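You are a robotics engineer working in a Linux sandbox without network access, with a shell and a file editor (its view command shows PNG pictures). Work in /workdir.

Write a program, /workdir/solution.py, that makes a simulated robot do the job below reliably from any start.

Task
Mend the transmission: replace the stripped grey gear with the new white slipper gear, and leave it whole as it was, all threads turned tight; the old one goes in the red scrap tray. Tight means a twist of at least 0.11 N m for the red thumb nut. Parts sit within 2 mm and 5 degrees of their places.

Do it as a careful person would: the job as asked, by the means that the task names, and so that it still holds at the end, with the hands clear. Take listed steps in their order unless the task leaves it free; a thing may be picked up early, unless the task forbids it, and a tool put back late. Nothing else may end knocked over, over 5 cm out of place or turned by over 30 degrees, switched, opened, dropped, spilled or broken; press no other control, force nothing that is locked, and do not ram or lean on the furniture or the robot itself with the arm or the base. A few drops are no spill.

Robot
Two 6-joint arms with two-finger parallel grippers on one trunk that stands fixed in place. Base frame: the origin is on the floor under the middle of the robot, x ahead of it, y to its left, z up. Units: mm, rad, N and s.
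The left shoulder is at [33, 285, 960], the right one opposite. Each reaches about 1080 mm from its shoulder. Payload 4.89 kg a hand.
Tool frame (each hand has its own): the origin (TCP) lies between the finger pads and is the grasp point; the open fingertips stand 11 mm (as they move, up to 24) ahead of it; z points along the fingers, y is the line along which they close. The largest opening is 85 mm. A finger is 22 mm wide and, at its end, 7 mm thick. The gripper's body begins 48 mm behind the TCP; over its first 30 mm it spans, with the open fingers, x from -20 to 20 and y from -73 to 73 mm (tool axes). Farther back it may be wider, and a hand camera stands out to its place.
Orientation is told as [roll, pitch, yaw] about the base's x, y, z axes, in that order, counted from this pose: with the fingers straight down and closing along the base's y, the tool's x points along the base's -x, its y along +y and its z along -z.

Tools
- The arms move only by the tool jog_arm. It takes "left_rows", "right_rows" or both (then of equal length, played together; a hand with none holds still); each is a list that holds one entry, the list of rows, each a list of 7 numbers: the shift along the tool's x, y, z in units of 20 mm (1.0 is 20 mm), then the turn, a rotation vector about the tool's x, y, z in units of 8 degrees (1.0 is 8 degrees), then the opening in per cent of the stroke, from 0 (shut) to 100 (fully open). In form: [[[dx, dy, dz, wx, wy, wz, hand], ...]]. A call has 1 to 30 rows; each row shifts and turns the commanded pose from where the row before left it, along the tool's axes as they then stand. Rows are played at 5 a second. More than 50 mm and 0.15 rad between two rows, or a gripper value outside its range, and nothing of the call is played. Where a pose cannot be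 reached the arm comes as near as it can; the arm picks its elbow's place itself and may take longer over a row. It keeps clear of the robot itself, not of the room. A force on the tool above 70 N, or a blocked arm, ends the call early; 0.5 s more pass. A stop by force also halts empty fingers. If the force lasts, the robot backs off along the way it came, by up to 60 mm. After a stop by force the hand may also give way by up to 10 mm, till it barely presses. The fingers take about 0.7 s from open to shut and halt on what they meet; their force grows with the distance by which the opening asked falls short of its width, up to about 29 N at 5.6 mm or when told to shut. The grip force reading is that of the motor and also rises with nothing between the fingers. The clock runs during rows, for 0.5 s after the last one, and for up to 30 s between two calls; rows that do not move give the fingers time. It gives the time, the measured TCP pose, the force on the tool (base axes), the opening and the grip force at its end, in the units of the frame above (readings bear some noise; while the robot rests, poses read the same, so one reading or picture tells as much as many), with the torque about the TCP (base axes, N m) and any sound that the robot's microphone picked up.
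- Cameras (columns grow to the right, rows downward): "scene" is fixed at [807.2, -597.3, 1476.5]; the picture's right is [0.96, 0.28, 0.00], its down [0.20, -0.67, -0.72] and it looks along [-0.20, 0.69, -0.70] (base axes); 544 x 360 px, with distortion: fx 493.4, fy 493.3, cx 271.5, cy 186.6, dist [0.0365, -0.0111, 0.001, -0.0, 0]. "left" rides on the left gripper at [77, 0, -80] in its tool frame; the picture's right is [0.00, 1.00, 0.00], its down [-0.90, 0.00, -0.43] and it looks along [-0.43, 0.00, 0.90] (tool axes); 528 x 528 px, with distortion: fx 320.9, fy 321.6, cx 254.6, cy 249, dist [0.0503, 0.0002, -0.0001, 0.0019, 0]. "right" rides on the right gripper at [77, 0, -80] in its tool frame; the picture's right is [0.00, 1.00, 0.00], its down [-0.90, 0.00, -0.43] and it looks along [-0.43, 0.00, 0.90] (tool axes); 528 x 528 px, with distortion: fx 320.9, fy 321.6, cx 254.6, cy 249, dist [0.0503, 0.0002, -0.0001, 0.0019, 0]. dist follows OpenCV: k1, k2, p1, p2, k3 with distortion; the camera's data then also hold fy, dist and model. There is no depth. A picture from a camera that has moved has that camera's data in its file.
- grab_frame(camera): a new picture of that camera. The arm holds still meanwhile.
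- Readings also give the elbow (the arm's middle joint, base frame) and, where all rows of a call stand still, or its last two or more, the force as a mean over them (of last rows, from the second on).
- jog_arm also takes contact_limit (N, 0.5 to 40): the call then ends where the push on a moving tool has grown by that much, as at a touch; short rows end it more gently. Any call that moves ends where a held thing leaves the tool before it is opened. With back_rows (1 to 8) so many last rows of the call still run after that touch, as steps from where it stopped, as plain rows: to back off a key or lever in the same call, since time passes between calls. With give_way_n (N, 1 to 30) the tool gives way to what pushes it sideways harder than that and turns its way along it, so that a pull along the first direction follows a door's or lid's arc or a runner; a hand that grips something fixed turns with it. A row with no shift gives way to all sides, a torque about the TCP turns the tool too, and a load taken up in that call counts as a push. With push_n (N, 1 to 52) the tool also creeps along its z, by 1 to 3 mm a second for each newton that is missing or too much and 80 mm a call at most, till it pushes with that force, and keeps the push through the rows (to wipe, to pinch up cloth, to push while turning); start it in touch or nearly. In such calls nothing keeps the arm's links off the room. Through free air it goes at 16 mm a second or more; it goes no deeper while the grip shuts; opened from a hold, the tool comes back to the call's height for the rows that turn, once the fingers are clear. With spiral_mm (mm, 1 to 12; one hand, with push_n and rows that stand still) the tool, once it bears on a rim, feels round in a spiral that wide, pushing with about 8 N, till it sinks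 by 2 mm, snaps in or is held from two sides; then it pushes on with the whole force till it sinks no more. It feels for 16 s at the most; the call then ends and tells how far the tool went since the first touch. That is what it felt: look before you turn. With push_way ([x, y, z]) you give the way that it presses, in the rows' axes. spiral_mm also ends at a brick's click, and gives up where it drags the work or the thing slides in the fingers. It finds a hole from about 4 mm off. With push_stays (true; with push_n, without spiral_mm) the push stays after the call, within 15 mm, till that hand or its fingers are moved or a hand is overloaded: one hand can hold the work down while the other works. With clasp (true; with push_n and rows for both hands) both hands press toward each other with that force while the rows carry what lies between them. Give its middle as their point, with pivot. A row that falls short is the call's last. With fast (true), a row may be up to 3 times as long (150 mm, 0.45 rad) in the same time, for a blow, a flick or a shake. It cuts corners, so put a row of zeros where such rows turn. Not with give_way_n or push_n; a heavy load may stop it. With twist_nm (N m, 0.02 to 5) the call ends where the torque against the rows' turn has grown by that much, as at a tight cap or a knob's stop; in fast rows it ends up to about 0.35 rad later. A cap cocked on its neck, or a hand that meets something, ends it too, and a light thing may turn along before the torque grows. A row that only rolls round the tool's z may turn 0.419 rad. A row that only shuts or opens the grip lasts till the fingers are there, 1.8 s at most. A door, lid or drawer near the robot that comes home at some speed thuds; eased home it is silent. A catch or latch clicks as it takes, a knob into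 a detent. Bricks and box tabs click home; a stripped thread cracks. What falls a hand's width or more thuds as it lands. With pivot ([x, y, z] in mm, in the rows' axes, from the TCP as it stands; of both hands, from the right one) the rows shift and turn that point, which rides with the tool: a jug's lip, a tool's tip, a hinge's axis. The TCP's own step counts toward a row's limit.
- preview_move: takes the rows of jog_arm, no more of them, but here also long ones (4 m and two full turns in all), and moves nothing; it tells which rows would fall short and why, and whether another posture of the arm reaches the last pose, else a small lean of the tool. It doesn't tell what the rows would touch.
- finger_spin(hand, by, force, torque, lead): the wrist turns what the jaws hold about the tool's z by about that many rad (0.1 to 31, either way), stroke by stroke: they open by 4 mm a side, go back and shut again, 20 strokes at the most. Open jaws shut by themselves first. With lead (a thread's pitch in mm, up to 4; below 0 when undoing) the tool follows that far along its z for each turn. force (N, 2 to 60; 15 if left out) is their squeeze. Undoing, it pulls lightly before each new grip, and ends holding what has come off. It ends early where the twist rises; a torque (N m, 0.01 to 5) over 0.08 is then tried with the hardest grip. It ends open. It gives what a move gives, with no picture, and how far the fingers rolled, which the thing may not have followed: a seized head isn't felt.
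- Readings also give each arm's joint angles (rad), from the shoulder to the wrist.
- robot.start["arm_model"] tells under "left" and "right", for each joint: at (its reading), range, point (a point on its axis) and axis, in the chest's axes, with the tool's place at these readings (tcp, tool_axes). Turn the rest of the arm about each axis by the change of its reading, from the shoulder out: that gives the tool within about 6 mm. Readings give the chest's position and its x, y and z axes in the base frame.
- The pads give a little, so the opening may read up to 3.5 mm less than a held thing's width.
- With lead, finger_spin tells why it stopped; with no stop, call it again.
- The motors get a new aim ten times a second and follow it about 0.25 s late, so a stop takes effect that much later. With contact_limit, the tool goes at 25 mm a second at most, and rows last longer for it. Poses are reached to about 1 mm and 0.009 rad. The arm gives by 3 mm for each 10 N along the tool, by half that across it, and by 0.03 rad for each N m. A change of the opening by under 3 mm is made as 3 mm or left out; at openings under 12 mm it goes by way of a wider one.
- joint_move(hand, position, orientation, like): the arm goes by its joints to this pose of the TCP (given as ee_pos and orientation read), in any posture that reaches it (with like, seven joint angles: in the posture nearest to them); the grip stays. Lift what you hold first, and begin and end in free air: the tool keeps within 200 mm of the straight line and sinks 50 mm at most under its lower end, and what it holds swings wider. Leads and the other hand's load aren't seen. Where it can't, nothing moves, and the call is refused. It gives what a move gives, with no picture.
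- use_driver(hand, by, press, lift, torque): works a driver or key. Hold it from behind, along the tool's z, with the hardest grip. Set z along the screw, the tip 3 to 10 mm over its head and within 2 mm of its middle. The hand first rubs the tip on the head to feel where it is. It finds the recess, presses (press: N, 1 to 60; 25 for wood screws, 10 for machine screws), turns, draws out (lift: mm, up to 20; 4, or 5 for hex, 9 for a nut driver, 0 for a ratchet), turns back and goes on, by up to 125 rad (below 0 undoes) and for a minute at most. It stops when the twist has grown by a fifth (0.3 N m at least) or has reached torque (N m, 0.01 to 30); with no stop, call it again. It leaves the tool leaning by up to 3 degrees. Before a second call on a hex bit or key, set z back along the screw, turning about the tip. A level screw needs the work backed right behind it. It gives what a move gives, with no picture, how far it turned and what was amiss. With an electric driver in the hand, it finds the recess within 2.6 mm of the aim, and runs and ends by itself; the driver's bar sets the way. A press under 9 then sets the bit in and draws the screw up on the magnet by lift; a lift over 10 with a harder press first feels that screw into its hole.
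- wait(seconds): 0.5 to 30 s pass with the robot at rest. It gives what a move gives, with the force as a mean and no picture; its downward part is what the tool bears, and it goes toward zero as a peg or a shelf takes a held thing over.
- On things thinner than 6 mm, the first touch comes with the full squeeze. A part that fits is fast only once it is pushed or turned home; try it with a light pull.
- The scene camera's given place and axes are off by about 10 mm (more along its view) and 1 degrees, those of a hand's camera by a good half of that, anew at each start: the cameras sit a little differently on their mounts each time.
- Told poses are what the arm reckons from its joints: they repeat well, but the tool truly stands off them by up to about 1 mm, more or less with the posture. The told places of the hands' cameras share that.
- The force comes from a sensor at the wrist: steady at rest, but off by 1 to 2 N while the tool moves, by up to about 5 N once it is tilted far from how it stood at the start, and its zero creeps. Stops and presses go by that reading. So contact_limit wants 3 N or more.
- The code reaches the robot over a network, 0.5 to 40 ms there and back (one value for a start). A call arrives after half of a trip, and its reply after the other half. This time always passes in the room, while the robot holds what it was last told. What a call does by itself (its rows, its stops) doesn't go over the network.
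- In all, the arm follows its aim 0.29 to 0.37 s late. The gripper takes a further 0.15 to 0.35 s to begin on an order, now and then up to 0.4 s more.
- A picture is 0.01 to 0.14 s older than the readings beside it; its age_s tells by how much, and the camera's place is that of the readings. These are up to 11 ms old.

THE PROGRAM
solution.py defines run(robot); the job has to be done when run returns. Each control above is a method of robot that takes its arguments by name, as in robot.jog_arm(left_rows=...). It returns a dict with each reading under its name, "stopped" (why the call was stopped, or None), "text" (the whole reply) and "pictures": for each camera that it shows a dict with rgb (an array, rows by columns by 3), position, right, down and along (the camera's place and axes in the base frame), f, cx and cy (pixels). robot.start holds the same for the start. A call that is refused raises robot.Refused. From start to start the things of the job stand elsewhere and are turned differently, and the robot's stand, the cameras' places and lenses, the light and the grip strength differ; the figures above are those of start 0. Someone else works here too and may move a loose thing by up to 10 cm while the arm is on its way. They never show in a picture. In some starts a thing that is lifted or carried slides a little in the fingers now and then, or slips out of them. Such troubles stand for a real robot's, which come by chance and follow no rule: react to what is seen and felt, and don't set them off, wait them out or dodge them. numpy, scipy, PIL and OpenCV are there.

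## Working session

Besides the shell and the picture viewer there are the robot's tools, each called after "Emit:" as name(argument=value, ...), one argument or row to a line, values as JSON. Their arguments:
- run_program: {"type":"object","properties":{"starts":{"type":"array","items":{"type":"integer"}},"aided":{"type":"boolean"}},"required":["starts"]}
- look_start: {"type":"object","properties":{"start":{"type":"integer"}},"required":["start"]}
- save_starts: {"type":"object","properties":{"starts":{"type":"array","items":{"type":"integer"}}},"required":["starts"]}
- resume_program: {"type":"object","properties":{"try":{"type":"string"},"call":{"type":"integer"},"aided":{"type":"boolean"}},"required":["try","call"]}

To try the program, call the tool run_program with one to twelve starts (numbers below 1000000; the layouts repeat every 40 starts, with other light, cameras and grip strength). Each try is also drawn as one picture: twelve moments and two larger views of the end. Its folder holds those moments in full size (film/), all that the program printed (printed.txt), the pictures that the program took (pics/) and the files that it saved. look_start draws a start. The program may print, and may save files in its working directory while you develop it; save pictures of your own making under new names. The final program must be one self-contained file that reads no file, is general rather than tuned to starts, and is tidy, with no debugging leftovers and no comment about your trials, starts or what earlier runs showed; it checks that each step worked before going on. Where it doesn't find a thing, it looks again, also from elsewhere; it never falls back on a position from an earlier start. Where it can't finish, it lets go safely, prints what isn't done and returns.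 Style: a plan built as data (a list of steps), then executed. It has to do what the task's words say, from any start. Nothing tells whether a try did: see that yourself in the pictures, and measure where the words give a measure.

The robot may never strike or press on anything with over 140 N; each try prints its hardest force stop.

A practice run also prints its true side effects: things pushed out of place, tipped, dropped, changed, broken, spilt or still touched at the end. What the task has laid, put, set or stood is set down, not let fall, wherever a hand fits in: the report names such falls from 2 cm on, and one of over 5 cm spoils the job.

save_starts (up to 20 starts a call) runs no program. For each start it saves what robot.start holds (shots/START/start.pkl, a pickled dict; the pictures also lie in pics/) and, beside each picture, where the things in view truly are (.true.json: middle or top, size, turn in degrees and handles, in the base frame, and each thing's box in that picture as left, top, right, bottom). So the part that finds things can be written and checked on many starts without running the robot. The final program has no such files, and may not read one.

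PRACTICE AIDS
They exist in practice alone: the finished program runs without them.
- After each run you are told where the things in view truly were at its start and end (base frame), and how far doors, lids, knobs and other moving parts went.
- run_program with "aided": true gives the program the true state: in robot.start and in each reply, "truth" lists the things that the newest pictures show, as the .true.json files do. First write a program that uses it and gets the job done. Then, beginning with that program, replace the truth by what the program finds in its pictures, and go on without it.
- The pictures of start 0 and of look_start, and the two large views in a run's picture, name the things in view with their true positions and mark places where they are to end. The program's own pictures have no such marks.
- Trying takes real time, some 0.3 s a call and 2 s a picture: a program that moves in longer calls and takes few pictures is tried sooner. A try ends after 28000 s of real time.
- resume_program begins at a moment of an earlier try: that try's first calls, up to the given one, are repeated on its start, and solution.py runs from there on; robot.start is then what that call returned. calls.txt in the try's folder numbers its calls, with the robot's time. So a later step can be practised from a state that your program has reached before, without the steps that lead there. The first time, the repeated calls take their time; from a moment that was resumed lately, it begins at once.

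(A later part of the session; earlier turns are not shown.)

```bash
cd /workdir; cut -c1-230 runs/014_start40/log.txt | sed -n 1,200p
```

```text
[  0.0 #0]       TRUE new [833.0, -133.0, 754.0] yaw -157.0 tilt 0
[  0.0 #0]       TRUE plate [721.0, 14.0, 807.0] yaw -45.0 tilt 0
[  0.0 #0]       TRUE spring [721.0, 14.0, 818.0] yaw -45.0 tilt 0
[  0.0 #0]       TRUE nut [721.0, 14.0, 829.0] yaw -45.0 tilt 0
[  0.0 #0]       TRUE cover [721.0, 14.0, 815.0] yaw -45.0 tilt 0
[  0.0 #0]       TRUE old [721.0, 14.0, 798.0] yaw -45.0 tilt 0
[  0.0 #0]       TRUE tray [666.0, -72.0, 761.0] yaw 53.0 tilt 0
[  2.8 #1] l survey>use>stand_aside [ 449.9  450.1 1079.5] yaw 0.00 gap 85.3 sq 0.0 f [-0.1 -0.1 -0.5] tw -0.02 
[  5.5 #2] r survey>use [740.4 -11.8 969.4] yaw 0.00 gap 85.3 sq 0.1 f [ 0.2 -0.4  0.1] tw -0.02 
[  6.6 #3] r survey>use>calibrate [740.4 -11.9 969.7] yaw 0.00 gap 85.3 sq 0.1 f [ 0.1 -0.2  0.1] tw -0.01 
[  6.6 #4]   pic 1 survey>use>calibrate>look
[  6.6 #4]       find box [718.9   8.7] score 0.54/0.40 span 80
[ 10.2 #5] r survey>use>calibrate [684.4  78.  969.7] yaw 1.60 gap 85.3 sq 0.1 f [ 0.5 -0.4  0.1] tw -0.01 
[ 10.2 #6]   pic 2 survey>use>calibrate>look
[ 10.2 #6]       find box [722.   13.2] score 0.54/0.40 span 80
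[ 11.8 #7] r survey>use>calibrate [721.9  12.7 880. ] yaw 1.60 gap 85.3 sq 0.1 f [0.  0.5 0.4] tw -0.01 
[ 11.8 #8]   pic 3 survey>use>calibrate>look
[ 17.7 #9] r survey>use>calibrate [687.7 -57.3 970.4] yaw -1.60 gap 85.3 sq 0.1 f [ 0.6 -0.1 -0.6] tw -0.03 
[ 17.7 #10]   pic 4 survey>use>calibrate>look
[ 17.7 #10]       find box [714.7  11.1] score 0.48/0.40 span 80
[ 19.3 #11] r survey>use>calibrate [715.   11.1 879.7] yaw -1.60 gap 85.3 sq 0.2 f [ 0.2 -0.4  0.1] tw -0.01 
[ 19.3 #12]   pic 5 survey>use>calibrate>look
[ 22.9 #13] r survey>use>calibrate [715.1  11.2 879.9] yaw 0.00 gap 85.3 sq 0.0 f [-0.1 -0.3  0.5] tw 0.0 
[ 22.9 #14]   pic 6 survey>use>calibrate>look
[ 22.9 #14]       mount [ 2.7 -0.1  0.1  2.2 -5.9  3.2]
[ 22.9 #14]       find box [719.2  12.4] score 0.54/0.40 span 60
[ 22.9 #14]       find box [719.5  14.4] score 0.54/0.40 span 60
[ 22.9 #14]       find box [721.1  12.3] score 0.48/0.40 span 60
[ 22.9 #14]       find box [718.3  11.9] score 0.47/0.40 span 60
[ 22.9 #14]       find box [721.4  14.8] score 0.68/0.40 span 60
[ 22.9 #14]       find box [719.5  13.1] score 0.55/0.40 span 60
[ 26.1 #15] r survey>use>inspect_shaft>hover [719.3  12.4 869.6] yaw 0.00 gap 85.3 sq 0.0 f [-0.2 -0.5  0.2] tw 0.01 
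[ 26.1 #16]   pic 7 survey>use>inspect_shaft>hover>look
[ 26.1 #16]       find thumb nut.fitted [720.8  13.8] score 0.73/0.50 span 4
[ 26.1 #16]       find cover.fitted [720.8  13.7] score 0.37/0.22 span 0.6
[ 27.9 #17] r survey>hover [719.9  12.5 969.5] yaw 0.00 gap 85.3 sq 0.1 f [ 0.1 -0.4 -0.6] tw -0.02 
[ 27.9 #18]   pic 8 survey>hover>look
[ 27.9 #19]   pic 9 survey>scene
[ 27.9 #19]       tray (array([667. , -72.4]), 53)
[ 27.9 #19]       tray (array([661.4, -64.2]), 52)
[ 27.9 #19]       find white gear.loose [ 832.4 -133.7] score 0.61/0.55 span 350
[ 30.9 #20] r take_off>inspect_shaft>hover [720.9  13.1 869.7] yaw 0.00 gap 85.3 sq 0.1 f [ 0.1 -0.1  0.4] tw 0.0 
[ 30.9 #21]   pic 10 take_off>inspect_shaft>hover>look
[ 30.9 #21]       find thumb nut.fitted [720.7  13.6] score 0.63/0.50 span 4
[ 30.9 #21]       find cover.fitted [720.7  13.5] score 0.37/0.22 span 0.6
[ 32.5 #22] r take_off>lift_off>reach_for [721.   13.1 869.6] yaw 0.00 gap 46.4 sq 0.0 f [0.3 0.1 0.4] tw 0.0 
[ 33.6 #23] r take_off>lift_off>reach_for>centre_on [720.7  14.4 870. ] yaw 0.00 gap 46.0 sq 0.1 f [-0.2 -0.3  0. ] tw -0.02 
[ 34.7 #24] r take_off>lift_off>reach_for>centre_on [721.1  13.4 869.9] yaw 0.00 gap 46.4 sq 0.1 f [ 0.3  0.  -0.1] tw 0.0 
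[ 35.8 #25] r take_off>lift_off>reach_for>centre_on [720.7  14.4 869.9] yaw 0.00 gap 46.0 sq 0.1 f [ 0.2 -0.1  0.5] tw 0.01 
[ 37.5 #26] r take_off>lift_off>reach_for [720.5  14.2 845.4] yaw 0.00 gap 46.0 sq 0.1 f [-0.1 -0.5  0.5] tw 0.0 
[ 39.7 #27] r take_off>lift_off>grip [720.5  13.7 845.6] yaw 0.00 gap 32.3 sq 28.5 f [-0.1 -0.5  0.9] tw 0.0 
[ 41.8 #28] r take_off>lift_off>lift [720.7  13.9 899.3] yaw 0.00 gap 32.3 sq 28.3 f [ 0.1  0.2 -0.5] tw -0.02 heard: pop
[ 43.3 #29] r take_off>park [627.5 104.5 899.2] yaw 0.00 gap 32.3 sq 28.8 f [ 0.7 -0.3 -0.1] tw 0.0 
[ 44.6 #30] r take_off>park>set_down [627.9 104.2 835.2] yaw 0.00 gap 32.3 sq 28.6 f [ 0.  -0.2  0.1] tw 0.01 
[ 47.3 #31] r take_off>park>set_down [628.  104.8 806.5] yaw 0.00 gap 32.3 sq 29.0 f [-0.3 -0.2  1.2] tw 0.01 stopped in row 10 (right hand): TOUCH
[ 49.6 #32] r take_off>park>set_down>let_go [627.5 104.8 857.3] yaw 0.00 gap 46.8 sq 0.1 f [-0.2  0.   0. ] tw -0.03 
[ 51.5 #33] r take_off>park>hover [627.5 104.8 857.4] yaw 0.00 gap 85.3 sq 0.2 f [-0.4  0.   0. ] tw -0.03 
[ 51.5 #34]       TRUE cover [629.0, 105.0, 775.0] yaw -45.0 tilt 0
[ 51.5 #34]   pic 11 take_off>park>hover>look
[ 51.5 #34]       find cover.loose [628.7 104.7] score 0.59/0.44 span 15
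[ 52.5 #35] r take_off>inspect_shaft>hover>rise [627.3 104.5 879.9] yaw 0.00 gap 85.3 sq 0.0 f [-0.1 -0.2 -0.3] tw -0.02 
[ 54.3 #36] r take_off>inspect_shaft>hover [721.1  13.4 869.8] yaw 0.00 gap 85.3 sq 0.0 f [-0.2  0.   0.2] tw 0.0 
[ 54.3 #37]   pic 12 take_off>inspect_shaft>hover>look
[ 54.3 #37]       find thumb nut.fitted [716.8  13.7] score 0.63/0.50 span 4
[ 54.3 #37]       find cover.fitted None score 0.05/0.22 span 0.6
[ 56.0 #38] r take_off>lift_off>reach_for [721.   13.5 869.6] yaw 0.00 gap 34.9 sq 0.1 f [-0.3  0.1  0.2] tw 0.0 
[ 57.8 #39] r take_off>lift_off>reach_for [720.9  13.6 849.1] yaw 0.00 gap 34.9 sq 0.1 f [-0.2  0.1  0.3] tw 0.0 
[ 60.5 #40] r take_off>lift_off>unscrew>turn_nut>regrip_nut [721.   13.7 849.5] yaw -2.44 gap 31.9 sq 0.1 f [-0.1 -0.1  0.4] tw -0.01 
[ 61.8 #41] r take_off>lift_off>unscrew>turn_nut>regrip_nut>grip [721.   13.6 849.4] yaw -2.44 gap 20.8 sq 29.1 f [ 0.5 -0.6  0.3] tw -0.02 
[ 65.5 #42] r take_off>lift_off>unscrew>turn_nut [720.8  13.8 850.3] yaw -3.02 gap 20.8 sq 28.6 f [-0.7 -0.2  0.1] tw -0.02 
[ 70.2 #43] r take_off>lift_off>unscrew>turn_nut>regrip_nut [720.7  14.  850.2] yaw -2.44 gap 31.9 sq 0.1 f [0.  0.3 0. ] tw -0.01 
[ 71.5 #44] r take_off>lift_off>unscrew>turn_nut>regrip_nut>grip [721.   13.7 850.3] yaw -2.44 gap 20.8 sq 28.2 f [-0.1  0.   0.4] tw -0.01 
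[ 75.3 #45] r take_off>lift_off>unscrew>turn_nut [720.9  13.8 851.3] yaw -3.02 gap 20.8 sq 28.6 f [ 0.2 -0.5  0.3] tw -0.04 
[ 80.1 #46] r take_off>lift_off>unscrew>turn_nut>regrip_nut [720.8  13.9 851.3] yaw -2.44 gap 31.9 sq 0.0 f [-0.2 -0.1  0.1] tw -0.01 
[ 81.4 #47] r take_off>lift_off>unscrew>turn_nut>regrip_nut>grip [721.   13.7 851.4] yaw -2.44 gap 20.8 sq 28.8 f [-0.2 -0.1  0.1] tw -0.02 
[ 85.3 #48] r take_off>lift_off>unscrew>turn_nut [721.1  13.8 852.2] yaw -3.02 gap 20.8 sq 29.0 f [-0.3 -0.2  0.5] tw -0.04 
[ 90.0 #49] r take_off>lift_off>unscrew>turn_nut>regrip_nut [721.   13.9 852.2] yaw -2.44 gap 31.9 sq 0.0 f [ 0.1 -0.1  0. ] tw -0.01 
[ 91.3 #50] r take_off>lift_off>unscrew>turn_nut>regrip_nut>grip [721.1  13.8 852.3] yaw -2.44 gap 20.8 sq 28.9 f [0.5 0.  0.1] tw -0.02 
[ 95.0 #51] r take_off>lift_off>unscrew>turn_nut [721.   13.9 853.2] yaw -3.03 gap 20.8 sq 28.8 f [-0.2 -0.4  0. ] tw -0.03 
[ 96.3 #52] r take_off>lift_off>unscrew>nut_is_fast [721.   13.9 853.3] yaw -3.03 gap 20.8 sq 28.7 f [-0.2  0.  -5.8] tw -0.02 
[101.1 #53] r take_off>lift_off>unscrew>turn_nut>regrip_nut [721.   14.  853.2] yaw -2.44 gap 31.9 sq 0.1 f [0.1 0.3 0.2] tw -0.01 
[102.4 #54] r take_off>lift_off>unscrew>turn_nut>regrip_nut>grip [721.2  13.8 853.3] yaw -2.44 gap 20.8 sq 28.9 f [ 0.6 -0.3  0.2] tw -0.01 
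[106.1 #55] r take_off>lift_off>unscrew>turn_nut [721.2  13.9 854.2] yaw -3.02 gap 20.8 sq 28.8 f [ 0.6  0.1 -0.2] tw -0.03 
[107.4 #56] r take_off>lift_off>unscrew>nut_is_fast [721.2  13.9 854.2] yaw -3.02 gap 20.8 sq 29.0 f [ 0.7  0.4 -5.8] tw 0.0 
[112.1 #57] r take_off>lift_off>unscrew>turn_nut>regrip_nut [721.2  14.  854.1] yaw -2.44 gap 31.5 sq 0.1 f [0.1 0.2 0. ] tw -0.01 
[113.4 #58] r take_off>lift_off>unscrew>turn_nut>regrip_nut>grip [721.2  14.  854.2] yaw -2.44 gap 20.4 sq 28.1 f [ 0.4 -0.4  0.1] tw 0.0 
[117.3 #59] r take_off>lift_off>unscrew>turn_nut [721.3  13.6 855.2] yaw -3.02 gap 20.4 sq 28.9 f [ 0.3 -0.1  0.1] tw -0.02 
[118.6 #60] r take_off>lift_off>unscrew>nut_is_fast [721.3  13.6 855.2] yaw -3.02 gap 20.4 sq 28.5 f [ 0.4 -0.3 -5.7] tw -0.01 
[123.3 #61] r take_off>lift_off>unscrew>turn_nut>regrip_nut [721.2  13.8 855.1] yaw -2.44 gap 31.5 sq 0.1 f [ 0.4 -0.2  0. ] tw 0.0 
[124.8 #62] r take_off>lift_off>unscrew>turn_nut>regrip_nut>grip [721.3  13.7 855.1] yaw -2.44 gap 20.4 sq 29.1 f [ 0.6 -0.8  0. ] tw -0.02 
[128.6 #63] r take_off>lift_off>unscrew>turn_nut [721.1  13.6 855.7] yaw -3.02 gap 20.4 sq 28.5 f [ 0.   0.2 -0.1] tw -0.01 
[129.9 #64] r take_off>lift_off>unscrew>nut_is_fast [721.   13.8 857.9] yaw -3.02 gap 20.4 sq 28.7 f [ 0.2 -0.4 -0.2] tw -0.01 
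[131.2 #65] r take_off>lift_off>unscrew>nut_is_fast [721.3  13.8 861.2] yaw -3.02 gap 20.4 sq 28.6 f [ 0.4 -0.3 -0.3] tw -0.01 
[132.8 #66] r take_off>lift_off>lift [721.2  14.1 866.9] yaw -3.02 gap 20.4 sq 28.3 f [ 0.  -0.5 -0.3] tw -0.03 
[135.2 #67] r take_off>park [721.2  14.2 867.4] yaw 0.21 gap 20.4 sq 29.2 f [ 0.4  0.  -0.7] tw -0.02 
[136.7 #68] r take_off>park [584.1  16.6 867.5] yaw 0.21 gap 20.4 sq 28.7 f [ 0.7  0.2 -0.4] tw -0.02 
[138.0 #69] r take_off>park>set_down [583.7  16.6 803.8] yaw 0.21 gap 20.4 sq 29.1 f [ 0.1 -0.3  0. ] tw -0.01 
[140.6 #70] r take_off>park>set_down [583.9  16.7 775.8] yaw 0.21 gap 20.4 sq 29.1 f [0.1 0.1 0.8] tw 0.0 stopped in row 10 (right hand): TOUCH
[142.7 #71] r take_off>park>set_down>let_go [583.8  16.7 810.5] yaw 0.20 gap 34.4 sq 0.0 f [ 0.1  0.  -0.2] tw -0.01 
[144.8 #72] r take_off>park>hover [583.8  16.7 810.6] yaw 0.20 gap 84.8 sq 0.0 f [ 0.1 -0.1 -0.2] tw -0.02 
[144.8 #73]       TRUE nut [584.0, 17.0, 755.0] yaw -95.0 tilt 0
[144.8 #73]   pic 13 take_off>park>hover>look
[144.8 #73]       find thumb nut.loose [584.6  16.8] score 0.94/0.70 span 15
[146.2 #74] r take_off>inspect_shaft>hover>rise [583.3  16.5 879.6] yaw 0.20 gap 84.8 sq 0.1 f [ 0.1 -0.2  0.3] tw -0.03 
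[148.1 #75] r take_off>inspect_shaft>hover [721.3  13.8 869.9] yaw 0.00 gap 84.8 sq 0.0 f [-0.1 -0.3  0.2] tw 0.01 
[148.1 #76]   pic 14 take_off>inspect_shaft>hover>look
[148.1 #76]       find thumb nut.fitted None score 0.27/0.50 span 4
[148.1 #76]       find spring.fitted [721.9  13.7] score 0.69/0.50 span 4
[150.1 #77] r take_off>lift_off>reach_for [721.3  13.8 870. ] yaw 0.00 gap 27.5 sq 0.2 f [-0.1 -0.4  0.4] tw 0.0 
[151.2 #78] r take_off>lift_off>reach_for>centre_on [720.1  13.3 870.4] yaw 0.00 gap 27.5 sq 0.1 f [ 0.5 -0.3  0.1] tw 0.0 
[152.3 #79] r take_off>lift_off>reach_for>centre_on [721.2  13.8 870.2] yaw 0.00 gap 27.5 sq 0.1 f [-0.1  0.5  0.4] tw -0.01 
[153.4 #80] r take_off>lift_off>reach_for>centre_on [720.3  13.3 870.4] yaw 0.00 gap 27.5 sq 0.0 f [ 0.2 -0.3  0.2] tw -0.01 
[155.5 #81] r take_off>lift_off>reach_for [720.2  13.5 838.1] yaw 0.00 gap 27.5 sq 0.0 f [ 0.3 -0.3  0.5] tw 0.0 
[156.8 #82] r take_off>lift_off>grip [720.2  13.5 838.1] yaw 0.00 gap 13.7 sq 29.2 f [ 0.4 -0.2  0.4] tw 0.01 
[158.6 #83] r take_off>lift_off>lift [720.2  13.5 868. ] yaw 0.00 gap 13.7 sq 28.4 f [-0.1  0.  -0.5] tw -0.02 
[160.3 #84] r take_off>park [719.2 128.5 867.5] yaw -0.60 gap 13.7 sq 28.6 f [ 0.3 -0.2 -0.2] tw -0.01 
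[161.6 #85] r take_off>park>set_down [719.4 128.8 803.6] yaw -0.60 gap 13.7 sq 29.3 f [0.4 0.2 0.1] tw -0.01 
[164.2 #86] r take_off>park>set_down [719.6 128.3 775.9] yaw -0.60 gap 13.7 sq 29.0 f [ 0.2 -0.2  0.7] tw 0.01 stopped in row 10 (right hand): TOUCH
[166.1 #87] r take_off>park>set_down>let_go [719.5 128.6 810.7] yaw -0.60 gap 27.5 sq 0.0 f [ 0.2  0.  -0.6] tw -0.02 
[168.0 #88] r take_off>park>hover [719.5 128.6 810.7] yaw -0.60 gap 85.3 sq 0.1 f [ 0.2  0.  -0.7] tw -0.02 
[168.0 #89]       TRUE spring [720.0, 129.0, 756.0] yaw -80.0 tilt 0
[168.0 #89]   pic 15 take_off>park>hover>look
[168.0 #89]       find spring.loose [720.1 127.9] score 0.98/0.70 span 15
[169.3 #90] r take_off>inspect_shaft>hover>rise [719.4 128.5 879.7] yaw -0.60 gap 85.3 sq 0.0 f [-0.4 -0.3 -0.3] tw -0.01 
[171.5 #91] r take_off>inspect_shaft>hover [721.4  13.8 870.4] yaw -0.00 gap 85.3 sq 0.0 f [ 0.  -0.3  0.2] tw -0.01 
[171.5 #92]   pic 16 take_off>inspect_shaft>hover>look
[171.5 #92]       find thumb nut.fitted None score 0.19/0.50 span 4
[171.5 #92]       find spring.fitted None score -0.00/0.50 span 4
[171.5 #92]       find grey gear.loose None score 0.33/0.64 span 4
[171.5 #92]       find white gear.loose None score 0.08/0.55 span 4
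[171.5 #92]       find bare None score 0.16/0.75 span 4
[171.5 #92]       find pressure plate.fitted [721.5  13.9] score 0.89/0.25 span 4
[173.2 #93] r take_off>lift_off>reach_for [721.3  14.  870.3] yaw -0.00 gap 29.6 sq 0.1 f [-0.2 -0.3  0.2] tw 0.0 
[174.4 #94] r take_off>lift_off>reach_for>centre_on [720.4  13.3 870.3] yaw -0.00 gap 29.6 sq 0.0 f [-0.1  0.6  0.4] tw -0.01 
[175.5 #95] r take_off>lift_off>reach_for>centre_on [720.5  13.4 870.5] yaw -0.00 gap 29.6 sq 0.2 f [-0.1 -0.2  0.2] tw -0.01 
[176.6 #96] r take_off>lift_off>reach_for>centre_on [721.   13.7 869.7] yaw -0.00 gap 29.6 sq 0.0 f [ 0.   0.2 -0.6] tw 0.0 
[178.9 #97] r take_off>lift_off>reach_for [721.   13.6 830.7] yaw -0.00 gap 29.6 sq 0.0 f [ 0.3 -0.3  0.5] tw -0.01 
[180.4 #98] r take_off>lift_off>grip [720.9  13.6 830.7] yaw -0.00 gap 16.0 sq 29.0 f [ 0.3 -0.1  0.6] tw -0.01 
[182.3 #99] r take_off>lift_off>lift [721.   13.9 870.6] yaw -0.00 gap 16.0 sq 28.6 f [ 0.   0.1 -0.5] tw -0.02 
[183.9 #100] r take_off>park [837.7 -37.6 871. ] yaw 0.40 gap 16.0 sq 28.9 f [ 0.  -0.2 -0.3] tw 0.0 
[185.2 #101] r take_off>park>set_down [837.6 -37.2 806.7] yaw 0.40 gap 16.0 sq 28.5 f [ 0.5 -0.4  0.1] tw -0.01 
[187.7 #102] r take_off>park>set_down [837.6 -37.2 778.8] yaw 0.40 gap 16.0 sq 29.0 f [0.1 0.3 1.1] tw -0.01 stopped in row 10 (right hand): TOUCH
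[189.6 #103] r take_off>park>set_down>let_go [837.6 -37.4 814.1] yaw 0.40 gap 30.0 sq 0.1 f [-0.3  0.1  0. ] tw -0.03 
[191.7 #104] r take_off>park>hover [837.7 -37.4 814.2] yaw 0.40 gap 85.3 sq 0.0 f [-0.3  0.2 -0.2] tw -0.02 
[191.7 #105]       TRUE plate [838.0, -37.0, 755.0] yaw -22.0 tilt 0
[191.7 #105]   pic 17 take_off>park>hover>look
[191.7 #105]       find pressure plate.loose [837.9 -37.2] score 0.80/0.68 span 15
[193.1 #106] r scrap>hover>rise [837.4 -37.3 880.3] yaw 0.40 gap 85.3 sq 0.0 f [ 0.2  0.1 -0.5] tw -0.02 
[195.0 #107] r scrap>hover [667.2 -72.9 910. ] yaw 0.00 gap 85.3 sq 0.1 f [ 0.2 -0.2  0.1] tw -0.02 
[195.0 #108]   pic 18 scrap>hover>look
[195.0 #108]       tray (array([668.6, -71.4]), 53)
[196.8 #109] r scrap>inspect_shaft>hover [720.8  13.9 870.7] yaw 0.00 gap 85.3 sq 0.0 f [ 0.  -0.2  0.3] tw 0.0 
[196.8 #110]   pic 19 scrap>inspect_shaft>hover>look
[196.8 #110]       find thumb nut.fitted None score 0.17/0.50 span 4
[196.8 #110]       find spring.fitted None score -0.00/0.50 span 4
[196.8 #110]       find grey gear.loose [721.1  13.7] score 0.81/0.64 span 4
[198.2 #111] r scrap>lift_off>reach_for [720.8  13.8 870.6] yaw 0.00 gap 68.0 sq 0.1 f [ 0.1 -0.3  0.3] tw 0.0 
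[201.3 #112] r scrap>lift_off>reach_for [721.1  13.4 814.8] yaw 0.00 gap 68.0 sq 0.0 f [0.1 0.2 0. ] tw 0.0 
[203.5 #113] r scrap>lift_off>grip [721.1  13.4 814.8] yaw 0.00 gap 52.1 sq 28.8 f [0.  0.3 0. ] tw 0.0 
[205.6 #114] r scrap>lift_off>lift [721.2  13.4 863.7] yaw 0.00 gap 52.1 sq 28.8 f [-0.1 -0.1 -0.5] tw -0.02 
[207.6 #115] r scrap [668.4 -71.6 862.7] yaw -0.64 gap 52.1 sq 28.3 f [ 0.5  0.4 -0.5] tw -0.01 
[207.6 #116]       TRUE old [669.0, -71.0, 846.0] yaw -81.0 tilt 1
[207.6 #116]   pic 20 scrap>look
[207.6 #116]       tray (array([668.1, -73.6]), 53)
[209.0 #117] r scrap>set_down [669.  -71.4 804.4] yaw -0.64 gap 52.1 sq 28.4 f [0.2 0.1 0. ] tw 0.01 
[211.5 #118] r scrap>set_down [669.  -71.6 775. ] yaw -0.64 gap 52.1 sq 28.8 f [0.2 0.2 1.3] tw 0.0 stopped in row 10 (right hand): TOUCH
[213.3 #119] r scrap>set_down>let_go [668.3 -71.7 809.8] yaw -0.64 gap 62.4 sq 0.0 f [ 0.3  0.2 -0.4] tw -0.02 
[214.6 #120] r scrap>hover [668.7 -71.5 850.7] yaw -0.64 gap 85.3 sq 0.1 f [ 0.5 -0.1 -0.4] tw -0.04 
[214.6 #121]       TRUE old [669.0, -71.0, 758.0] yaw -81.0 tilt 0
[214.6 #121]   pic 21 scrap>hover>look
[214.6 #121]       find grey gear.loose [669.  -71.3] score 0.91/0.64 span 25
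[215.8 #122] r fit>pick_up>hover>rise [668.5 -71.7 880.4] yaw -0.64 gap 85.3 sq 0.1 f [-0.1  0.5 -0.4] tw -0.02 
[217.7 #123] r fit>pick_up>hover [ 832.3 -134.1  879.7] yaw -0.80 gap 85.3 sq 0.1 f [-0.1  0.3  0.2] tw -0.01 
[217.7 #124]   pic 22 fit>pick_up>hover>look
[217.7 #124]       find white gear.loose [ 832.3 -133.4] score 0.71/0.55 span 140
[219.9 #125] r fit>pick_up [ 832.5 -133.9  835.9] yaw -0.00 gap 68.5 sq 0.0 f [0.2 0.  0.4] tw -0.01 
[222.6 #126] r fit>pick_up [ 832.6 -134.   792. ] yaw -0.00 gap 68.5 sq 0.0 f [0.5 0.2 0.4] tw 0.01 
[222.6 #127]   pic 23 fit>pick_up>look
[222.6 #127]       find white gear.loose [ 832.4 -133.6] score 0.83/0.55 span 100
[223.6 #128] r fit>pick_up>reach_for [ 832.6 -134.   792. ] yaw -0.00 gap 68.5 sq 0.0 f [ 0.7 -0.1  0.3] tw 0.0 
[224.7 #129] r fit>pick_up>reach_for>centre_on [ 832.6 -133.9  791.8] yaw -0.00 gap 68.5 sq 0.0 f [ 0.2 -0.1  0.2] tw 0.0 
[225.8 #130] r fit>pick_up>reach_for>centre_on [ 832.1 -133.1  792.1] yaw -0.00 gap 68.5 sq 0.0 f [0.3 0.1 0. ] tw -0.01 
[226.9 #131] r fit>pick_up>reach_for>centre_on [ 832.3 -133.8  791.7] yaw -0.00 gap 68.5 sq 0.1 f [-0.4 -0.2  0.6] tw -0.02 
[228.7 #132] r fit>pick_up>reach_for [ 832.3 -133.9  770.8] yaw -0.00 gap 68.5 sq 0.1 f [0.2 0.1 0.3] tw 0.0 
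[230.9 #133] r fit>pick_up>grip [ 832.3 -133.8  770.8] yaw -0.00 gap 53.5 sq 28.1 f [0.1 0.1 0.6] tw 0.0 
[233.8 #134] r fit>pick_up>lift [ 832.5 -133.8  862.9] yaw -0.00 gap 53.5 sq 28.7 f [ 0.4  0.1 -0.6] tw -0.03 
[235.5 #135] r fit>line_up [720.7  13.  863.3] yaw 0.01 gap 53.5 sq 28.2 f [ 0.6 -0.2 -0.3] tw -0.01 
[236.6 #136] r fit>line_up [720.9  12.7 863.2] yaw 0.01 gap 53.5 sq 28.3 f [ 0.8 -0.3 -0.2] tw -0.01 
[236.6 #137]       TRUE new [721.0, 13.0, 847.0] yaw -157.0 tilt 0
[236.6 #137]   pic 24 fit>line_up>look
[236.6 #137]       find white gear.loose [720.9  12.7] score 0.91/0.55 span 6
[237.8 #138] r fit>line_up>centre_on [720.7  13.8 863.5] yaw 0.01 gap 53.5 sq 28.7 f [ 0.4 -0.1 -0.2] tw 0.0 
[241.9 #139] r fit>lower_onto_shaft [721.2  14.1 814.8] yaw 0.01 gap 53.5 sq 28.7 f [-0.9 -0.4  5.7] tw 0.0 
[244.2 #140] r fit>let_go [721.   14.3 846.8] yaw 0.01 gap 66.4 sq 0.0 f [ 0.   0.  -0.4] tw 0.0 
[245.5 #141] r fit>confirm>inspect_shaft>hover [720.8  13.  870.8] yaw 0.01 gap 85.3 sq 0.0 f [ 0.1 -0.2 -0.8] tw -0.01 
[245.5 #142]       TRUE new [721.0, 14.0, 798.0] yaw -157.0 tilt 0
[245.5 #142]   pic 25 fit>confirm>inspect_shaft>hover>look
[245.5 #142]       find thumb nut.fitted None score 0.19/0.50 span 4
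[245.5 #142]       find spring.fitted None score -0.00/0.50 span 4
[245.5 #142]       find grey gear.loose None score 0.11/0.64 span 4
```

View /workdir/runs/014_start40/film.png

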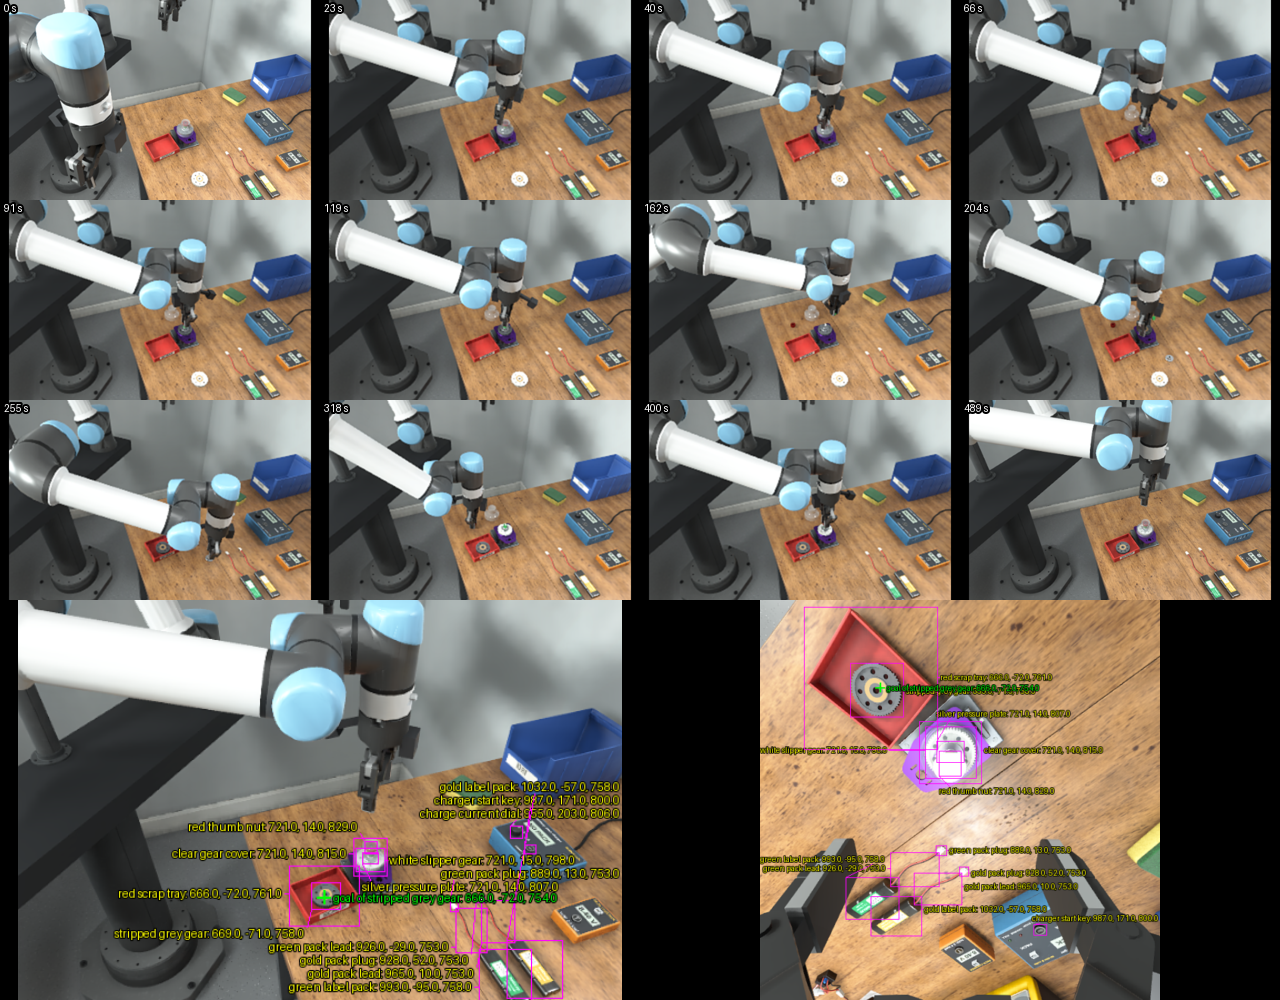

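```bash
cd /workdir; cut -c1-200 runs/014_start40/log.txt | sed -n '200,460p' | grep -v "None score" | grep -v "regrip_nut" | awk 'NR>30'
```

```text
[277.0 #165]       find spring.loose [720.2 127.8] score 0.98/0.70 span 140
[278.8 #166] r fit>pick_up [720.3 126.6 840.4] yaw -0.60 gap 27.5 sq 0.1 f [-0.3  0.   0.5] tw 0.01 
[281.6 #167] r fit>pick_up [720.1 126.7 800.2] yaw -0.60 gap 27.5 sq 0.0 f [-0.2 -0.1  0.5] tw 0.0 
[281.6 #168]   pic 31 fit>pick_up>look
[281.6 #168]       find spring.loose [719.9 127.9] score 0.98/0.70 span 100
[282.5 #169] r fit>pick_up>reach_for [720.2 126.7 800.2] yaw -0.60 gap 27.5 sq 0.1 f [ 0.  -0.3  0.4] tw 0.0 
[283.6 #170] r fit>pick_up>reach_for>centre_on [719.7 127.8 800.7] yaw -0.60 gap 27.9 sq 0.1 f [0.1 0.1 0.2] tw 0.0 
[285.4 #171] r fit>pick_up>reach_for [719.7 127.8 775.7] yaw -0.60 gap 27.5 sq 0.1 f [0.5 0.  0.3] tw 0.0 
[286.9 #172] r fit>pick_up>grip [719.6 127.8 775.7] yaw -0.60 gap 13.7 sq 28.6 f [0.6 0.1 0.4] tw 0.0 
[289.8 #173] r fit>pick_up>lift [719.8 128.1 868.4] yaw -0.60 gap 13.7 sq 28.7 f [ 0.  -0.3 -0.7] tw -0.01 
[291.5 #174] r fit>line_up [721.4  13.  868. ] yaw -0.00 gap 13.7 sq 29.0 f [ 0.4  0.2 -0.2] tw 0.0 
[292.6 #175] r fit>line_up [721.4  13.  868. ] yaw -0.00 gap 13.7 sq 28.8 f [ 0.2  0.4 -0.3] tw 0.01 
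[292.6 #176]       TRUE spring [722.0, 13.0, 848.0] yaw -46.0 tilt 0
[292.6 #176]   pic 32 fit>line_up>look
[292.6 #176]       find spring.held [721.8  12.8] score 0.83/0.55 span 6
[293.8 #177] r fit>line_up>centre_on [719.8  13.5 868.3] yaw -0.00 gap 13.7 sq 28.7 f [ 0.2 -0.2  0. ] tw -0.01 
[294.9 #178] r fit>line_up>centre_on [720.9  14.1 868. ] yaw -0.00 gap 13.7 sq 28.6 f [0.2 0.1 0. ] tw 0.0 
[296.0 #179] r fit>line_up>centre_on [720.9  14.1 868. ] yaw -0.00 gap 13.7 sq 28.5 f [ 0.5 -0.2 -0.1] tw -0.01 
[298.9 #180] r fit>lower_onto_shaft [720.5  14.1 837.4] yaw -0.00 gap 13.7 sq 29.0 f [-0.9 -0.2  4.8] tw 0.0 
[301.3 #181] r fit>let_go [720.4  14.  870.3] yaw -0.00 gap 25.6 sq 0.0 f [-0.1  0.1 -0.1] tw -0.02 
[303.3 #182] r fit>confirm>inspect_shaft>hover [720.7  12.9 870.3] yaw 0.00 gap 85.3 sq 0.0 f [ 0.1  0.4 -0.5] tw -0.02 
[303.3 #183]       TRUE spring [721.0, 14.0, 818.0] yaw -46.0 tilt 0
[303.3 #183]   pic 33 fit>confirm>inspect_shaft>hover>look
[303.3 #183]       find spring.fitted [720.4  13.5] score 0.74/0.50 span 4
[304.3 #184] r screw_on>pick_up>hover>rise [720.6  13.2 880.5] yaw 0.00 gap 85.3 sq 0.0 f [-0.3  0.  -0.3] tw -0.02 
[306.2 #185] r screw_on>pick_up>hover [584.7  15.2 880.6] yaw 0.20 gap 85.3 sq 0.0 f [ 0.2 -0.1  0.2] tw -0.02 
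[306.2 #186]   pic 34 screw_on>pick_up>hover>look
[306.2 #186]       find thumb nut.loose [584.2  16.7] score 0.96/0.70 span 140
[307.9 #187] r screw_on>pick_up [584.5  15.4 841. ] yaw 0.20 gap 34.0 sq 0.1 f [ 0.3 -0.1  0.2] tw 0.01 
[310.6 #188] r screw_on>pick_up [583.9  14.9 799.6] yaw 0.20 gap 34.0 sq 0.0 f [0.  0.3 0.2] tw -0.01 
[310.6 #189]   pic 35 screw_on>pick_up>look
[310.6 #189]       find thumb nut.loose [583.9  16.6] score 0.95/0.70 span 100
[311.6 #190] r screw_on>pick_up>reach_for [584.   15.  799.7] yaw 0.20 gap 34.0 sq 0.1 f [0.3 0.1 0.4] tw 0.0 
[312.7 #191] r screw_on>pick_up>reach_for>centre_on [584.1  17.1 799.7] yaw 0.20 gap 34.0 sq 0.1 f [0.2 0.3 0.4] tw -0.01 
[313.8 #192] r screw_on>pick_up>reach_for>centre_on [583.1  16.4 800. ] yaw 0.20 gap 34.0 sq 0.0 f [ 0.2 -0.3  0.2] tw -0.01 
[315.0 #193] r screw_on>pick_up>reach_for>centre_on [584.3  17.2 800.4] yaw 0.20 gap 34.0 sq 0.1 f [ 0.1  0.1 -0.2] tw -0.01 
[316.7 #194] r screw_on>pick_up>reach_for [584.3  17.1 776.4] yaw 0.20 gap 34.0 sq 0.0 f [ 0.4 -0.6  0.2] tw -0.01 
[318.0 #195] r screw_on>pick_up>grip [584.3  17.1 776.4] yaw 0.20 gap 20.4 sq 28.8 f [ 0.1 -0.4  0.3] tw -0.01 
[320.9 #196] r screw_on>pick_up>lift [584.1  16.9 868.5] yaw 0.20 gap 20.4 sq 28.3 f [ 0.1  0.  -0.5] tw -0.02 
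[322.4 #197] r screw_on>start_thread [720.8  13.1 868.5] yaw 0.00 gap 20.4 sq 28.5 f [-0.3 -0.1 -0.2] tw -0.02 
[323.3 #198] r screw_on>start_thread>line_up [720.8  13.  868.2] yaw 0.00 gap 20.4 sq 28.9 f [-0.4  0.  -0.3] tw -0.02 
[325.9 #199] r screw_on>start_thread>line_up [720.9  13.1 868.2] yaw -3.03 gap 20.4 sq 28.8 f [ 0.  -0.3 -0.1] tw -0.01 
[325.9 #200]       TRUE nut [722.0, 14.0, 848.0] yaw 80.0 tilt 0
[325.9 #200]   pic 36 screw_on>start_thread>line_up>look
[325.9 #200]       find thumb nut.held [721.2  13.3] score 0.65/0.55 span 6
[327.0 #201] r screw_on>start_thread>line_up>centre_on [720.9  13.2 868.5] yaw -3.03 gap 20.4 sq 28.2 f [0.2 0.1 0.2] tw -0.02 
[328.1 #202] r screw_on>start_thread>line_up>centre_on [720.5  14.2 869.1] yaw -3.03 gap 20.4 sq 28.9 f [ 0.3 -0.2  0.1] tw -0.02 
[329.3 #203] r screw_on>start_thread>line_up>centre_on [720.5  14.2 868.8] yaw -3.03 gap 20.4 sq 28.6 f [ 0.   0.  -0.3] tw -0.01 
[331.2 #204] r screw_on>start_thread>lower_onto_shaft [720.6  13.8 856.1] yaw -3.03 gap 20.4 sq 28.9 f [ 0.5 -0.2  1.2] tw -0.03 stopped in row 5 (right hand): TOUCH
[337.4 #205] r screw_on>start_thread [721.6  14.  855.3] yaw 0.26 gap 20.4 sq 29.5 f [ 2.8  1.3 -0.4] tw -0.01 
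[338.7 #206] r screw_on>start_thread>nut_is_fast [721.7  14.  855.3] yaw 0.26 gap 20.4 sq 28.6 f [ 4.3  2.6 -5.5] tw -0.01 
[347.4 #209] r screw_on>turn_nut [720.3  13.2 853.7] yaw -2.44 gap 20.8 sq 28.8 f [-1.3  1.6  0.1] tw 0.02 
[357.2 #212] r screw_on>turn_nut [720.6  13.4 853.2] yaw -2.44 gap 20.8 sq 28.8 f [2.6 2.  0.3] tw 0.01 
[368.6 #215] r screw_on>turn_nut [720.   12.9 852.1] yaw -2.44 gap 20.8 sq 29.1 f [-1.   0.8  0.5] tw 0.01 
[378.2 #218] r screw_on>turn_nut [720.5  13.2 851.7] yaw -2.44 gap 20.8 sq 28.7 f [-0.7  1.4  0.1] tw 0.01 
[389.7 #221] r screw_on>turn_nut [720.6  13.4 850.1] yaw -2.44 gap 20.8 sq 29.1 f [3.4 2.1 0.1] tw 0.02 
[399.8 #224] r screw_on>turn_nut [720.9  13.5 849.3] yaw -2.43 gap 20.4 sq 28.5 f [2.7 1.9 0. ] tw 0.01 
[407.2 #227] r screw_on>turn_nut [720.6  14.1 849.4] yaw 2.60 gap 20.4 sq 28.4 f [ 0.9  0.5 -0.2] tw -0.06 stopped in row 4 (right hand): the torque grew by the amount asked; the commanded pose is now
[412.2 #230] r screw_on>_st>strain_nut [720.2  13.9 849.4] yaw -3.06 gap 20.4 sq 28.9 f [-0.2 -0.7 -0.1] tw 0.0 
[413.5 #231] r screw_on>_st>strain_nut [720.2  14.  849.4] yaw 3.10 gap 20.4 sq 28.7 f [0.  0.8 0.4] tw 0.03 
[414.8 #232] r screw_on>_st>strain_nut [720.1  14.1 849.4] yaw 2.98 gap 20.4 sq 28.2 f [-0.2  0.2 -0.3] tw 0.06 
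[416.1 #233] r screw_on>_st>strain_nut [720.1  14.2 849.3] yaw 2.87 gap 20.4 sq 29.0 f [-0.8 -0.4  0.5] tw 0.1 
[417.4 #234] r screw_on>_st>strain_nut [720.1  14.4 849.3] yaw 2.75 gap 20.4 sq 28.6 f [0.9 1.4 0.5] tw 0.12 
[418.8 #235] r screw_on>_st>strain_nut [720.1  14.5 849.3] yaw 2.63 gap 20.8 sq 29.1 f [ 0.6  0.4 -0.4] tw 0.13 
[420.1 #236] r screw_on>_st>strain_nut [720.3  14.6 849.3] yaw 2.50 gap 20.8 sq 28.8 f [-1.5  2.7  0.6] tw 0.13 
[421.4 #237] r screw_on>_st>strain_nut [720.4  14.6 849.3] yaw 2.38 gap 20.8 sq 28.6 f [0.5 0.1 0. ] tw 0.07 
[422.7 #238] r screw_on>_st>strain_nut [720.4  14.6 849.3] yaw 2.26 gap 20.4 sq 28.9 f [-0.3 -0.2  0.4] tw 0.01 
[424.0 #239] r screw_on>_st>strain_nut [720.4  14.6 849.3] yaw 2.15 gap 20.4 sq 29.0 f [ 1.8  3.8 -0.3] tw 0.14 
[425.3 #240] r screw_on>_st>strain_nut [720.3  15.1 849.3] yaw 2.03 gap 20.8 sq 28.7 f [1.7 3.3 0.2] tw 0.16 
[426.6 #241] r screw_on>_st>strain_nut [720.7  14.5 849.3] yaw 1.90 gap 20.8 sq 28.7 f [4.2 2.5 0. ] tw 0.09 
[428.0 #242] r screw_on>_st>strain_nut [720.7  14.7 849.3] yaw 1.78 gap 20.8 sq 28.9 f [3.4 2.2 0. ] tw 0.1 
[429.3 #243] r screw_on>_st>strain_nut [721.1  14.6 849.4] yaw 1.67 gap 20.4 sq 28.9 f [ 3.2  1.1 -0.2] tw 0.09 
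[430.6 #244] r screw_on>_st>strain_nut [721.1  14.4 849.4] yaw 1.55 gap 20.4 sq 28.5 f [ 4.1  1.1 -0.2] tw 0.12 
[431.9 #245] r screw_on>_st>strain_nut [721.1  13.9 849.3] yaw 1.42 gap 20.8 sq 29.0 f [4.  1.4 0. ] tw 0.13 
[433.2 #246] r screw_on>_st>strain_nut [720.9  13.4 849.5] yaw 1.31 gap 20.8 sq 28.7 f [ 1.7 -0.3  0.3] tw 0.09 
[434.5 #247] r screw_on>_st>strain_nut [721.2  14.1 849.4] yaw 1.18 gap 20.8 sq 28.6 f [4.6 1.3 0. ] tw 0.04 
[435.9 #248] r screw_on>_st>strain_nut [720.7  13.4 849.3] yaw 1.06 gap 20.4 sq 29.1 f [ 1.5 -0.7  0.8] tw 0.16 
[437.2 #249] r screw_on>_st>strain_nut [721.1  13.9 849.4] yaw 0.95 gap 20.8 sq 28.8 f [ 3.5 -1.7  0.2] tw 0.11 
[437.2 #249] BORNE 0.170
[439.1 #250] r screw_on>let_go [720.1  13.5 884.3] yaw 0.94 gap 34.9 sq 0.0 f [-0.2 -0.4 -1. ] tw -0.02 
[440.4 #251] r screw_on>confirm>inspect_shaft>hover [720.   13.8 884.8] yaw 0.08 gap 34.9 sq 0.1 f [ 0.  -0.1 -0.3] tw -0.02 
[442.5 #252] r screw_on>confirm>inspect_shaft>hover [720.   14.  870.1] yaw 0.08 gap 84.8 sq 0.1 f [-0.3  0.   0.3] tw 0.0 
[442.5 #253]       TRUE nut [721.0, 14.0, 829.0] yaw 47.0 tilt 0
[442.5 #253]   pic 37 screw_on>confirm>inspect_shaft>hover>look
[442.5 #253]       find thumb nut.fitted [716.   13.7] score 0.65/0.50 span 4
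[443.5 #254] r snap_on>pick_up>hover>rise [720.   13.9 880.3] yaw 0.08 gap 85.3 sq 0.0 f [-0.3 -0.2 -0.7] tw -0.03 
[445.2 #255] r snap_on>pick_up>hover [620.9  97.1 879.8] yaw 0.08 gap 85.3 sq 0.1 f [ 0.6 -0.3 -0.1] tw -0.02 
[445.2 #256]   pic 38 snap_on>pick_up>hover>look
[445.2 #256]       find cover.loose [629.  104.9] score 0.60/0.44 span 140
[446.9 #257] r snap_on>pick_up [621.3  97.2 872.6] yaw 0.08 gap 47.2 sq 0.1 f [0.2 0.1 0.5] tw 0.0 
[449.2 #258] r snap_on>pick_up [621.3  97.4 837.9] yaw 0.08 gap 46.8 sq 0.0 f [-0.3 -0.5  0.5] tw 0.0 
[449.2 #259]       TRUE cover [565.0, 103.0, 775.0] yaw -46.0 tilt 0
[449.2 #259]   pic 39 snap_on>pick_up>look
[449.2 #259]       find cover.loose [564.7 102.4] score 0.66/0.44 span 100
[450.4 #260] r snap_on>pick_up>hover>rise [621.4  97.4 879. ] yaw 0.08 gap 47.2 sq 0.0 f [-0.3 -0.3 -0.9] tw -0.02 
[452.0 #261] r snap_on>pick_up>hover [557.7  89.8 879.5] yaw 0.08 gap 85.3 sq 0.0 f [ 0.3 -0.1  0. ] tw -0.01 
[452.0 #262]   pic 40 snap_on>pick_up>hover>look
[452.0 #262]       find cover.loose [565.2 102.6] score 0.61/0.44 span 140
[453.7 #263] r snap_on>pick_up [557.7  89.9 871.5] yaw 0.08 gap 47.2 sq 0.1 f [ 0.2 -0.4  0.7] tw 0.01 
[456.0 #264] r snap_on>pick_up [558.3  90.2 837.1] yaw 0.08 gap 47.2 sq 0.0 f [-0.1  0.1  0.1] tw -0.01 
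[456.0 #265]   pic 41 snap_on>pick_up>look
[456.0 #265]       find cover.loose [565.1 102.5] score 0.57/0.44 span 100
[457.0 #266] r snap_on>pick_up>reach_for [558.3  90.2 837.3] yaw 0.08 gap 47.2 sq 0.1 f [0.  0.  0.1] tw 0.0 
[458.1 #267] r snap_on>pick_up>reach_for>centre_on [563.9  98.5 837.4] yaw 0.08 gap 47.2 sq 0.0 f [-0.4 -0.2 -0.1] tw 0.0 
[459.3 #268] r snap_on>pick_up>reach_for>centre_on [565.1 102.5 837.3] yaw 0.08 gap 47.2 sq 0.0 f [-0.5 -0.5 -0.3] tw -0.01 
[461.4 #269] r snap_on>pick_up>reach_for [565.3 102.5 807.1] yaw 0.08 gap 47.2 sq 0.0 f [-0.1 -0.1  0.2] tw 0.0 
[463.4 #270] r snap_on>pick_up>grip [565.3 102.4 807.3] yaw 0.08 gap 30.0 sq 28.8 f [-0.3 -0.1  1.1] tw 0.0 
[466.3 #271] r snap_on>pick_up>lift [564.8 102.7 899. ] yaw 0.08 gap 30.0 sq 28.8 f [ 0.2 -0.1 -1. ] tw -0.02 
[467.8 #272] r snap_on>line_up [720.1  13.7 899.6] yaw 0.08 gap 30.0 sq 28.6 f [-0.4 -0.3 -0.2] tw -0.02 
[468.9 #273] r snap_on>line_up [720.1  13.6 899.5] yaw 0.08 gap 30.0 sq 29.2 f [-0.7  0.  -0.6] tw -0.01 
[468.9 #274]       TRUE cover [719.0, 14.0, 868.0] yaw -46.0 tilt 0
[468.9 #274]   pic 42 snap_on>line_up>look
[468.9 #274]       find cover.held [720.7  13.7] score 0.33/0.25 span 6
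[473.6 #275] r snap_on>lower_onto_shaft [720.5  13.8 847.6] yaw 0.08 gap 32.8 sq 28.6 f [ 0.9 -0.1  1.2] tw 0.0 stopped in row 19 (right hand): TOUCH
[475.8 #276] r snap_on>let_go [720.5  13.9 898.5] yaw 0.08 gap 46.8 sq 0.1 f [-0.1 -0.1 -0.5] tw -0.02 
[478.3 #277] r snap_on [720.5  14.  873.8] yaw 0.08 gap 0.0 sq 21.6 f [-0.2  0.2  0.5] tw 0.0 
[483.0 #278] r snap_on [720.9  14.2 863.6] yaw 0.08 gap 0.0 sq 18.6 f [-0.3  0.   4. ] tw 0.01 heard: snap stopped in row 20 (right hand): TOUCH
[484.1 #279] r snap_on [720.5  14.1 877.6] yaw 0.08 gap 0.0 sq 21.4 f [ 0.   0.3 -0.4] tw -0.03 
[486.6 #280] r snap_on>confirm>inspect_shaft>hover [720.6  14.1 869.2] yaw 0.08 gap 85.3 sq 0.1 f [ 0.1 -0.5  0. ] tw -0.01 
[486.6 #281]       TRUE cover [721.0, 14.0, 815.0] yaw -44.0 tilt 0
[486.6 #281]   pic 43 snap_on>confirm>inspect_shaft>hover>look
[486.6 #281]       find thumb nut.fitted [721.2  13.7] score 0.64/0.50 span 4
[486.6 #281]       find cover.fitted [721.   13.5] score 0.40/0.22 span 0.6
[487.6 #282] r withdraw>rise [720.4  14.1 879.1] yaw 0.08 gap 85.3 sq 0.0 f [-0.4 -0.6 -0.4] tw -0.02 
[488.7 #283] r withdraw [720.2  14.1 968.9] yaw 0.08 gap 85.3 sq 0.1 f [-0.7  0.3 -0.6] tw -0.03 
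[488.7 #283] END real 982 s
```

```bash
cd /workdir; grep -H "BORNE\|SETBACK\|CRASH\|END\|mount" runs/014*/log.txt; python3 dev/mont.py 2>&1 | head -3; cat dev/mont.py; cat runs/014_start40/printed.txt
```

```text
runs/014_start40/log.txt:[ 22.9 #14]       mount [ 2.7 -0.1  0.1  2.2 -5.9  3.2]
runs/014_start40/log.txt:[407.2 #227] r screw_on>turn_nut [720.6  14.1 849.4] yaw 2.60 gap 20.4 sq 28.4 f [ 0.9  0.5 -0.2] tw -0.06 stopped in row 4 (right hand): the torque grew by the amount asked; the commanded pose is now the measured one
runs/014_start40/log.txt:[437.2 #249] BORNE 0.170
runs/014_start40/log.txt:[488.7 #283] END real 982 s
runs/014_start41/log.txt:[ 20.1 #14]       mount [-1.8  0.4 19.7  1.   1.6 -5.7]
runs/014_start41/log.txt:[219.9 #129]       mount [ -9.9   3.2  -1.5 -10.6  -3.6  -3. ]
runs/014_start41/log.txt:[412.9 #237] l screw_on>turn_nut [792.1  86.7 850.2] yaw 2.03 gap 20.5 sq 38.7 f [ 1.9 -0.3 -1. ] tw -0.12 stopped in row 4 (left hand): the torque grew by the amount asked; the commanded pose is now the measured one
runs/014_start41/log.txt:[440.9 #259] BORNE 0.230
runs/014_start41/log.txt:[483.6 #288] END real 976 s
runs/014_start48/log.txt:[ 20.1 #14]       mount [-0.2  5.8  0.9  6.1 -2.2  3.9]
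runs/014_start48/log.txt:[224.3 #129]       mount [-5.7  2.5 -1.6 -0.7  5.1 -0.6]
runs/014_start48/log.txt:[423.5 #242] l screw_on>turn_nut [791.7  84.4 849.3] yaw 2.11 gap 20.5 sq 34.4 f [ 0.2  0.2 -0.9] tw -0.08 stopped in row 3 (left hand): the torque grew by the amount asked; the commanded pose is now the measured one
runs/014_start48/log.txt:[452.7 #264] BORNE 0.160
runs/014_start48/log.txt:[495.6 #293] END real 993 s
runs/014_start53/log.txt:[ 20.3 #14]       mount [ 3.7 -2.4 -6.   7.  -1.   2.1]
runs/014_start53/log.txt:[404.0 #231] l screw_on>turn_nut [721.7  84.  849.5] yaw 2.02 gap 20.4 sq 38.4 f [ 0.8 -0.5 -0.2] tw -0.12 stopped in row 3 (left hand): the torque grew by the amount asked; the commanded pose is now the measured one
runs/014_start53/log.txt:[433.2 #253] BORNE 0.160
runs/014_start53/log.txt:[478.1 #283] END real 972 s
Traceback (most recent call last):
  File "/workdir/dev/mont.py", line 3, in <module>
    out,cols,sc,crop=sys.argv[1],int(sys.argv[2]),float(sys.argv[3]),sys.argv[4]
import sys,cv2,numpy as np
# mont.py out cols scale crop(x0,y0,x1,y1|-) files
out,cols,sc,crop=sys.argv[1],int(sys.argv[2]),float(sys.argv[3]),sys.argv[4]
ims=[]
for f in sys.argv[5:]:
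    im=cv2.imread(f)
    if crop!='-':
        x0,y0,x1,y1=map(int,crop.split(',')); im=im[y0:y1,x0:x1]
    im=cv2.resize(im,None,fx=sc,fy=sc,interpolation=cv2.INTER_CUBIC if sc>1 else cv2.INTER_AREA)
    if ims and im.shape!=ims[0].shape: im=cv2.resize(im,ims[0].shape[1::-1])
    p=f.split('/'); cv2.putText(im,(p[-2][:14]+'/' if len(p)>1 else '')+p[-1][:-4],(4,14),0,0.45,(0,255,255),1); ims.append(im)
while len(ims)%cols: ims.append(np.zeros_like(ims[0]))
cv2.imwrite(out,np.vstack([np.hstack(ims[i:i+cols]) for i in range(0,len(ims),cols)]))
The transmission is mended.
```

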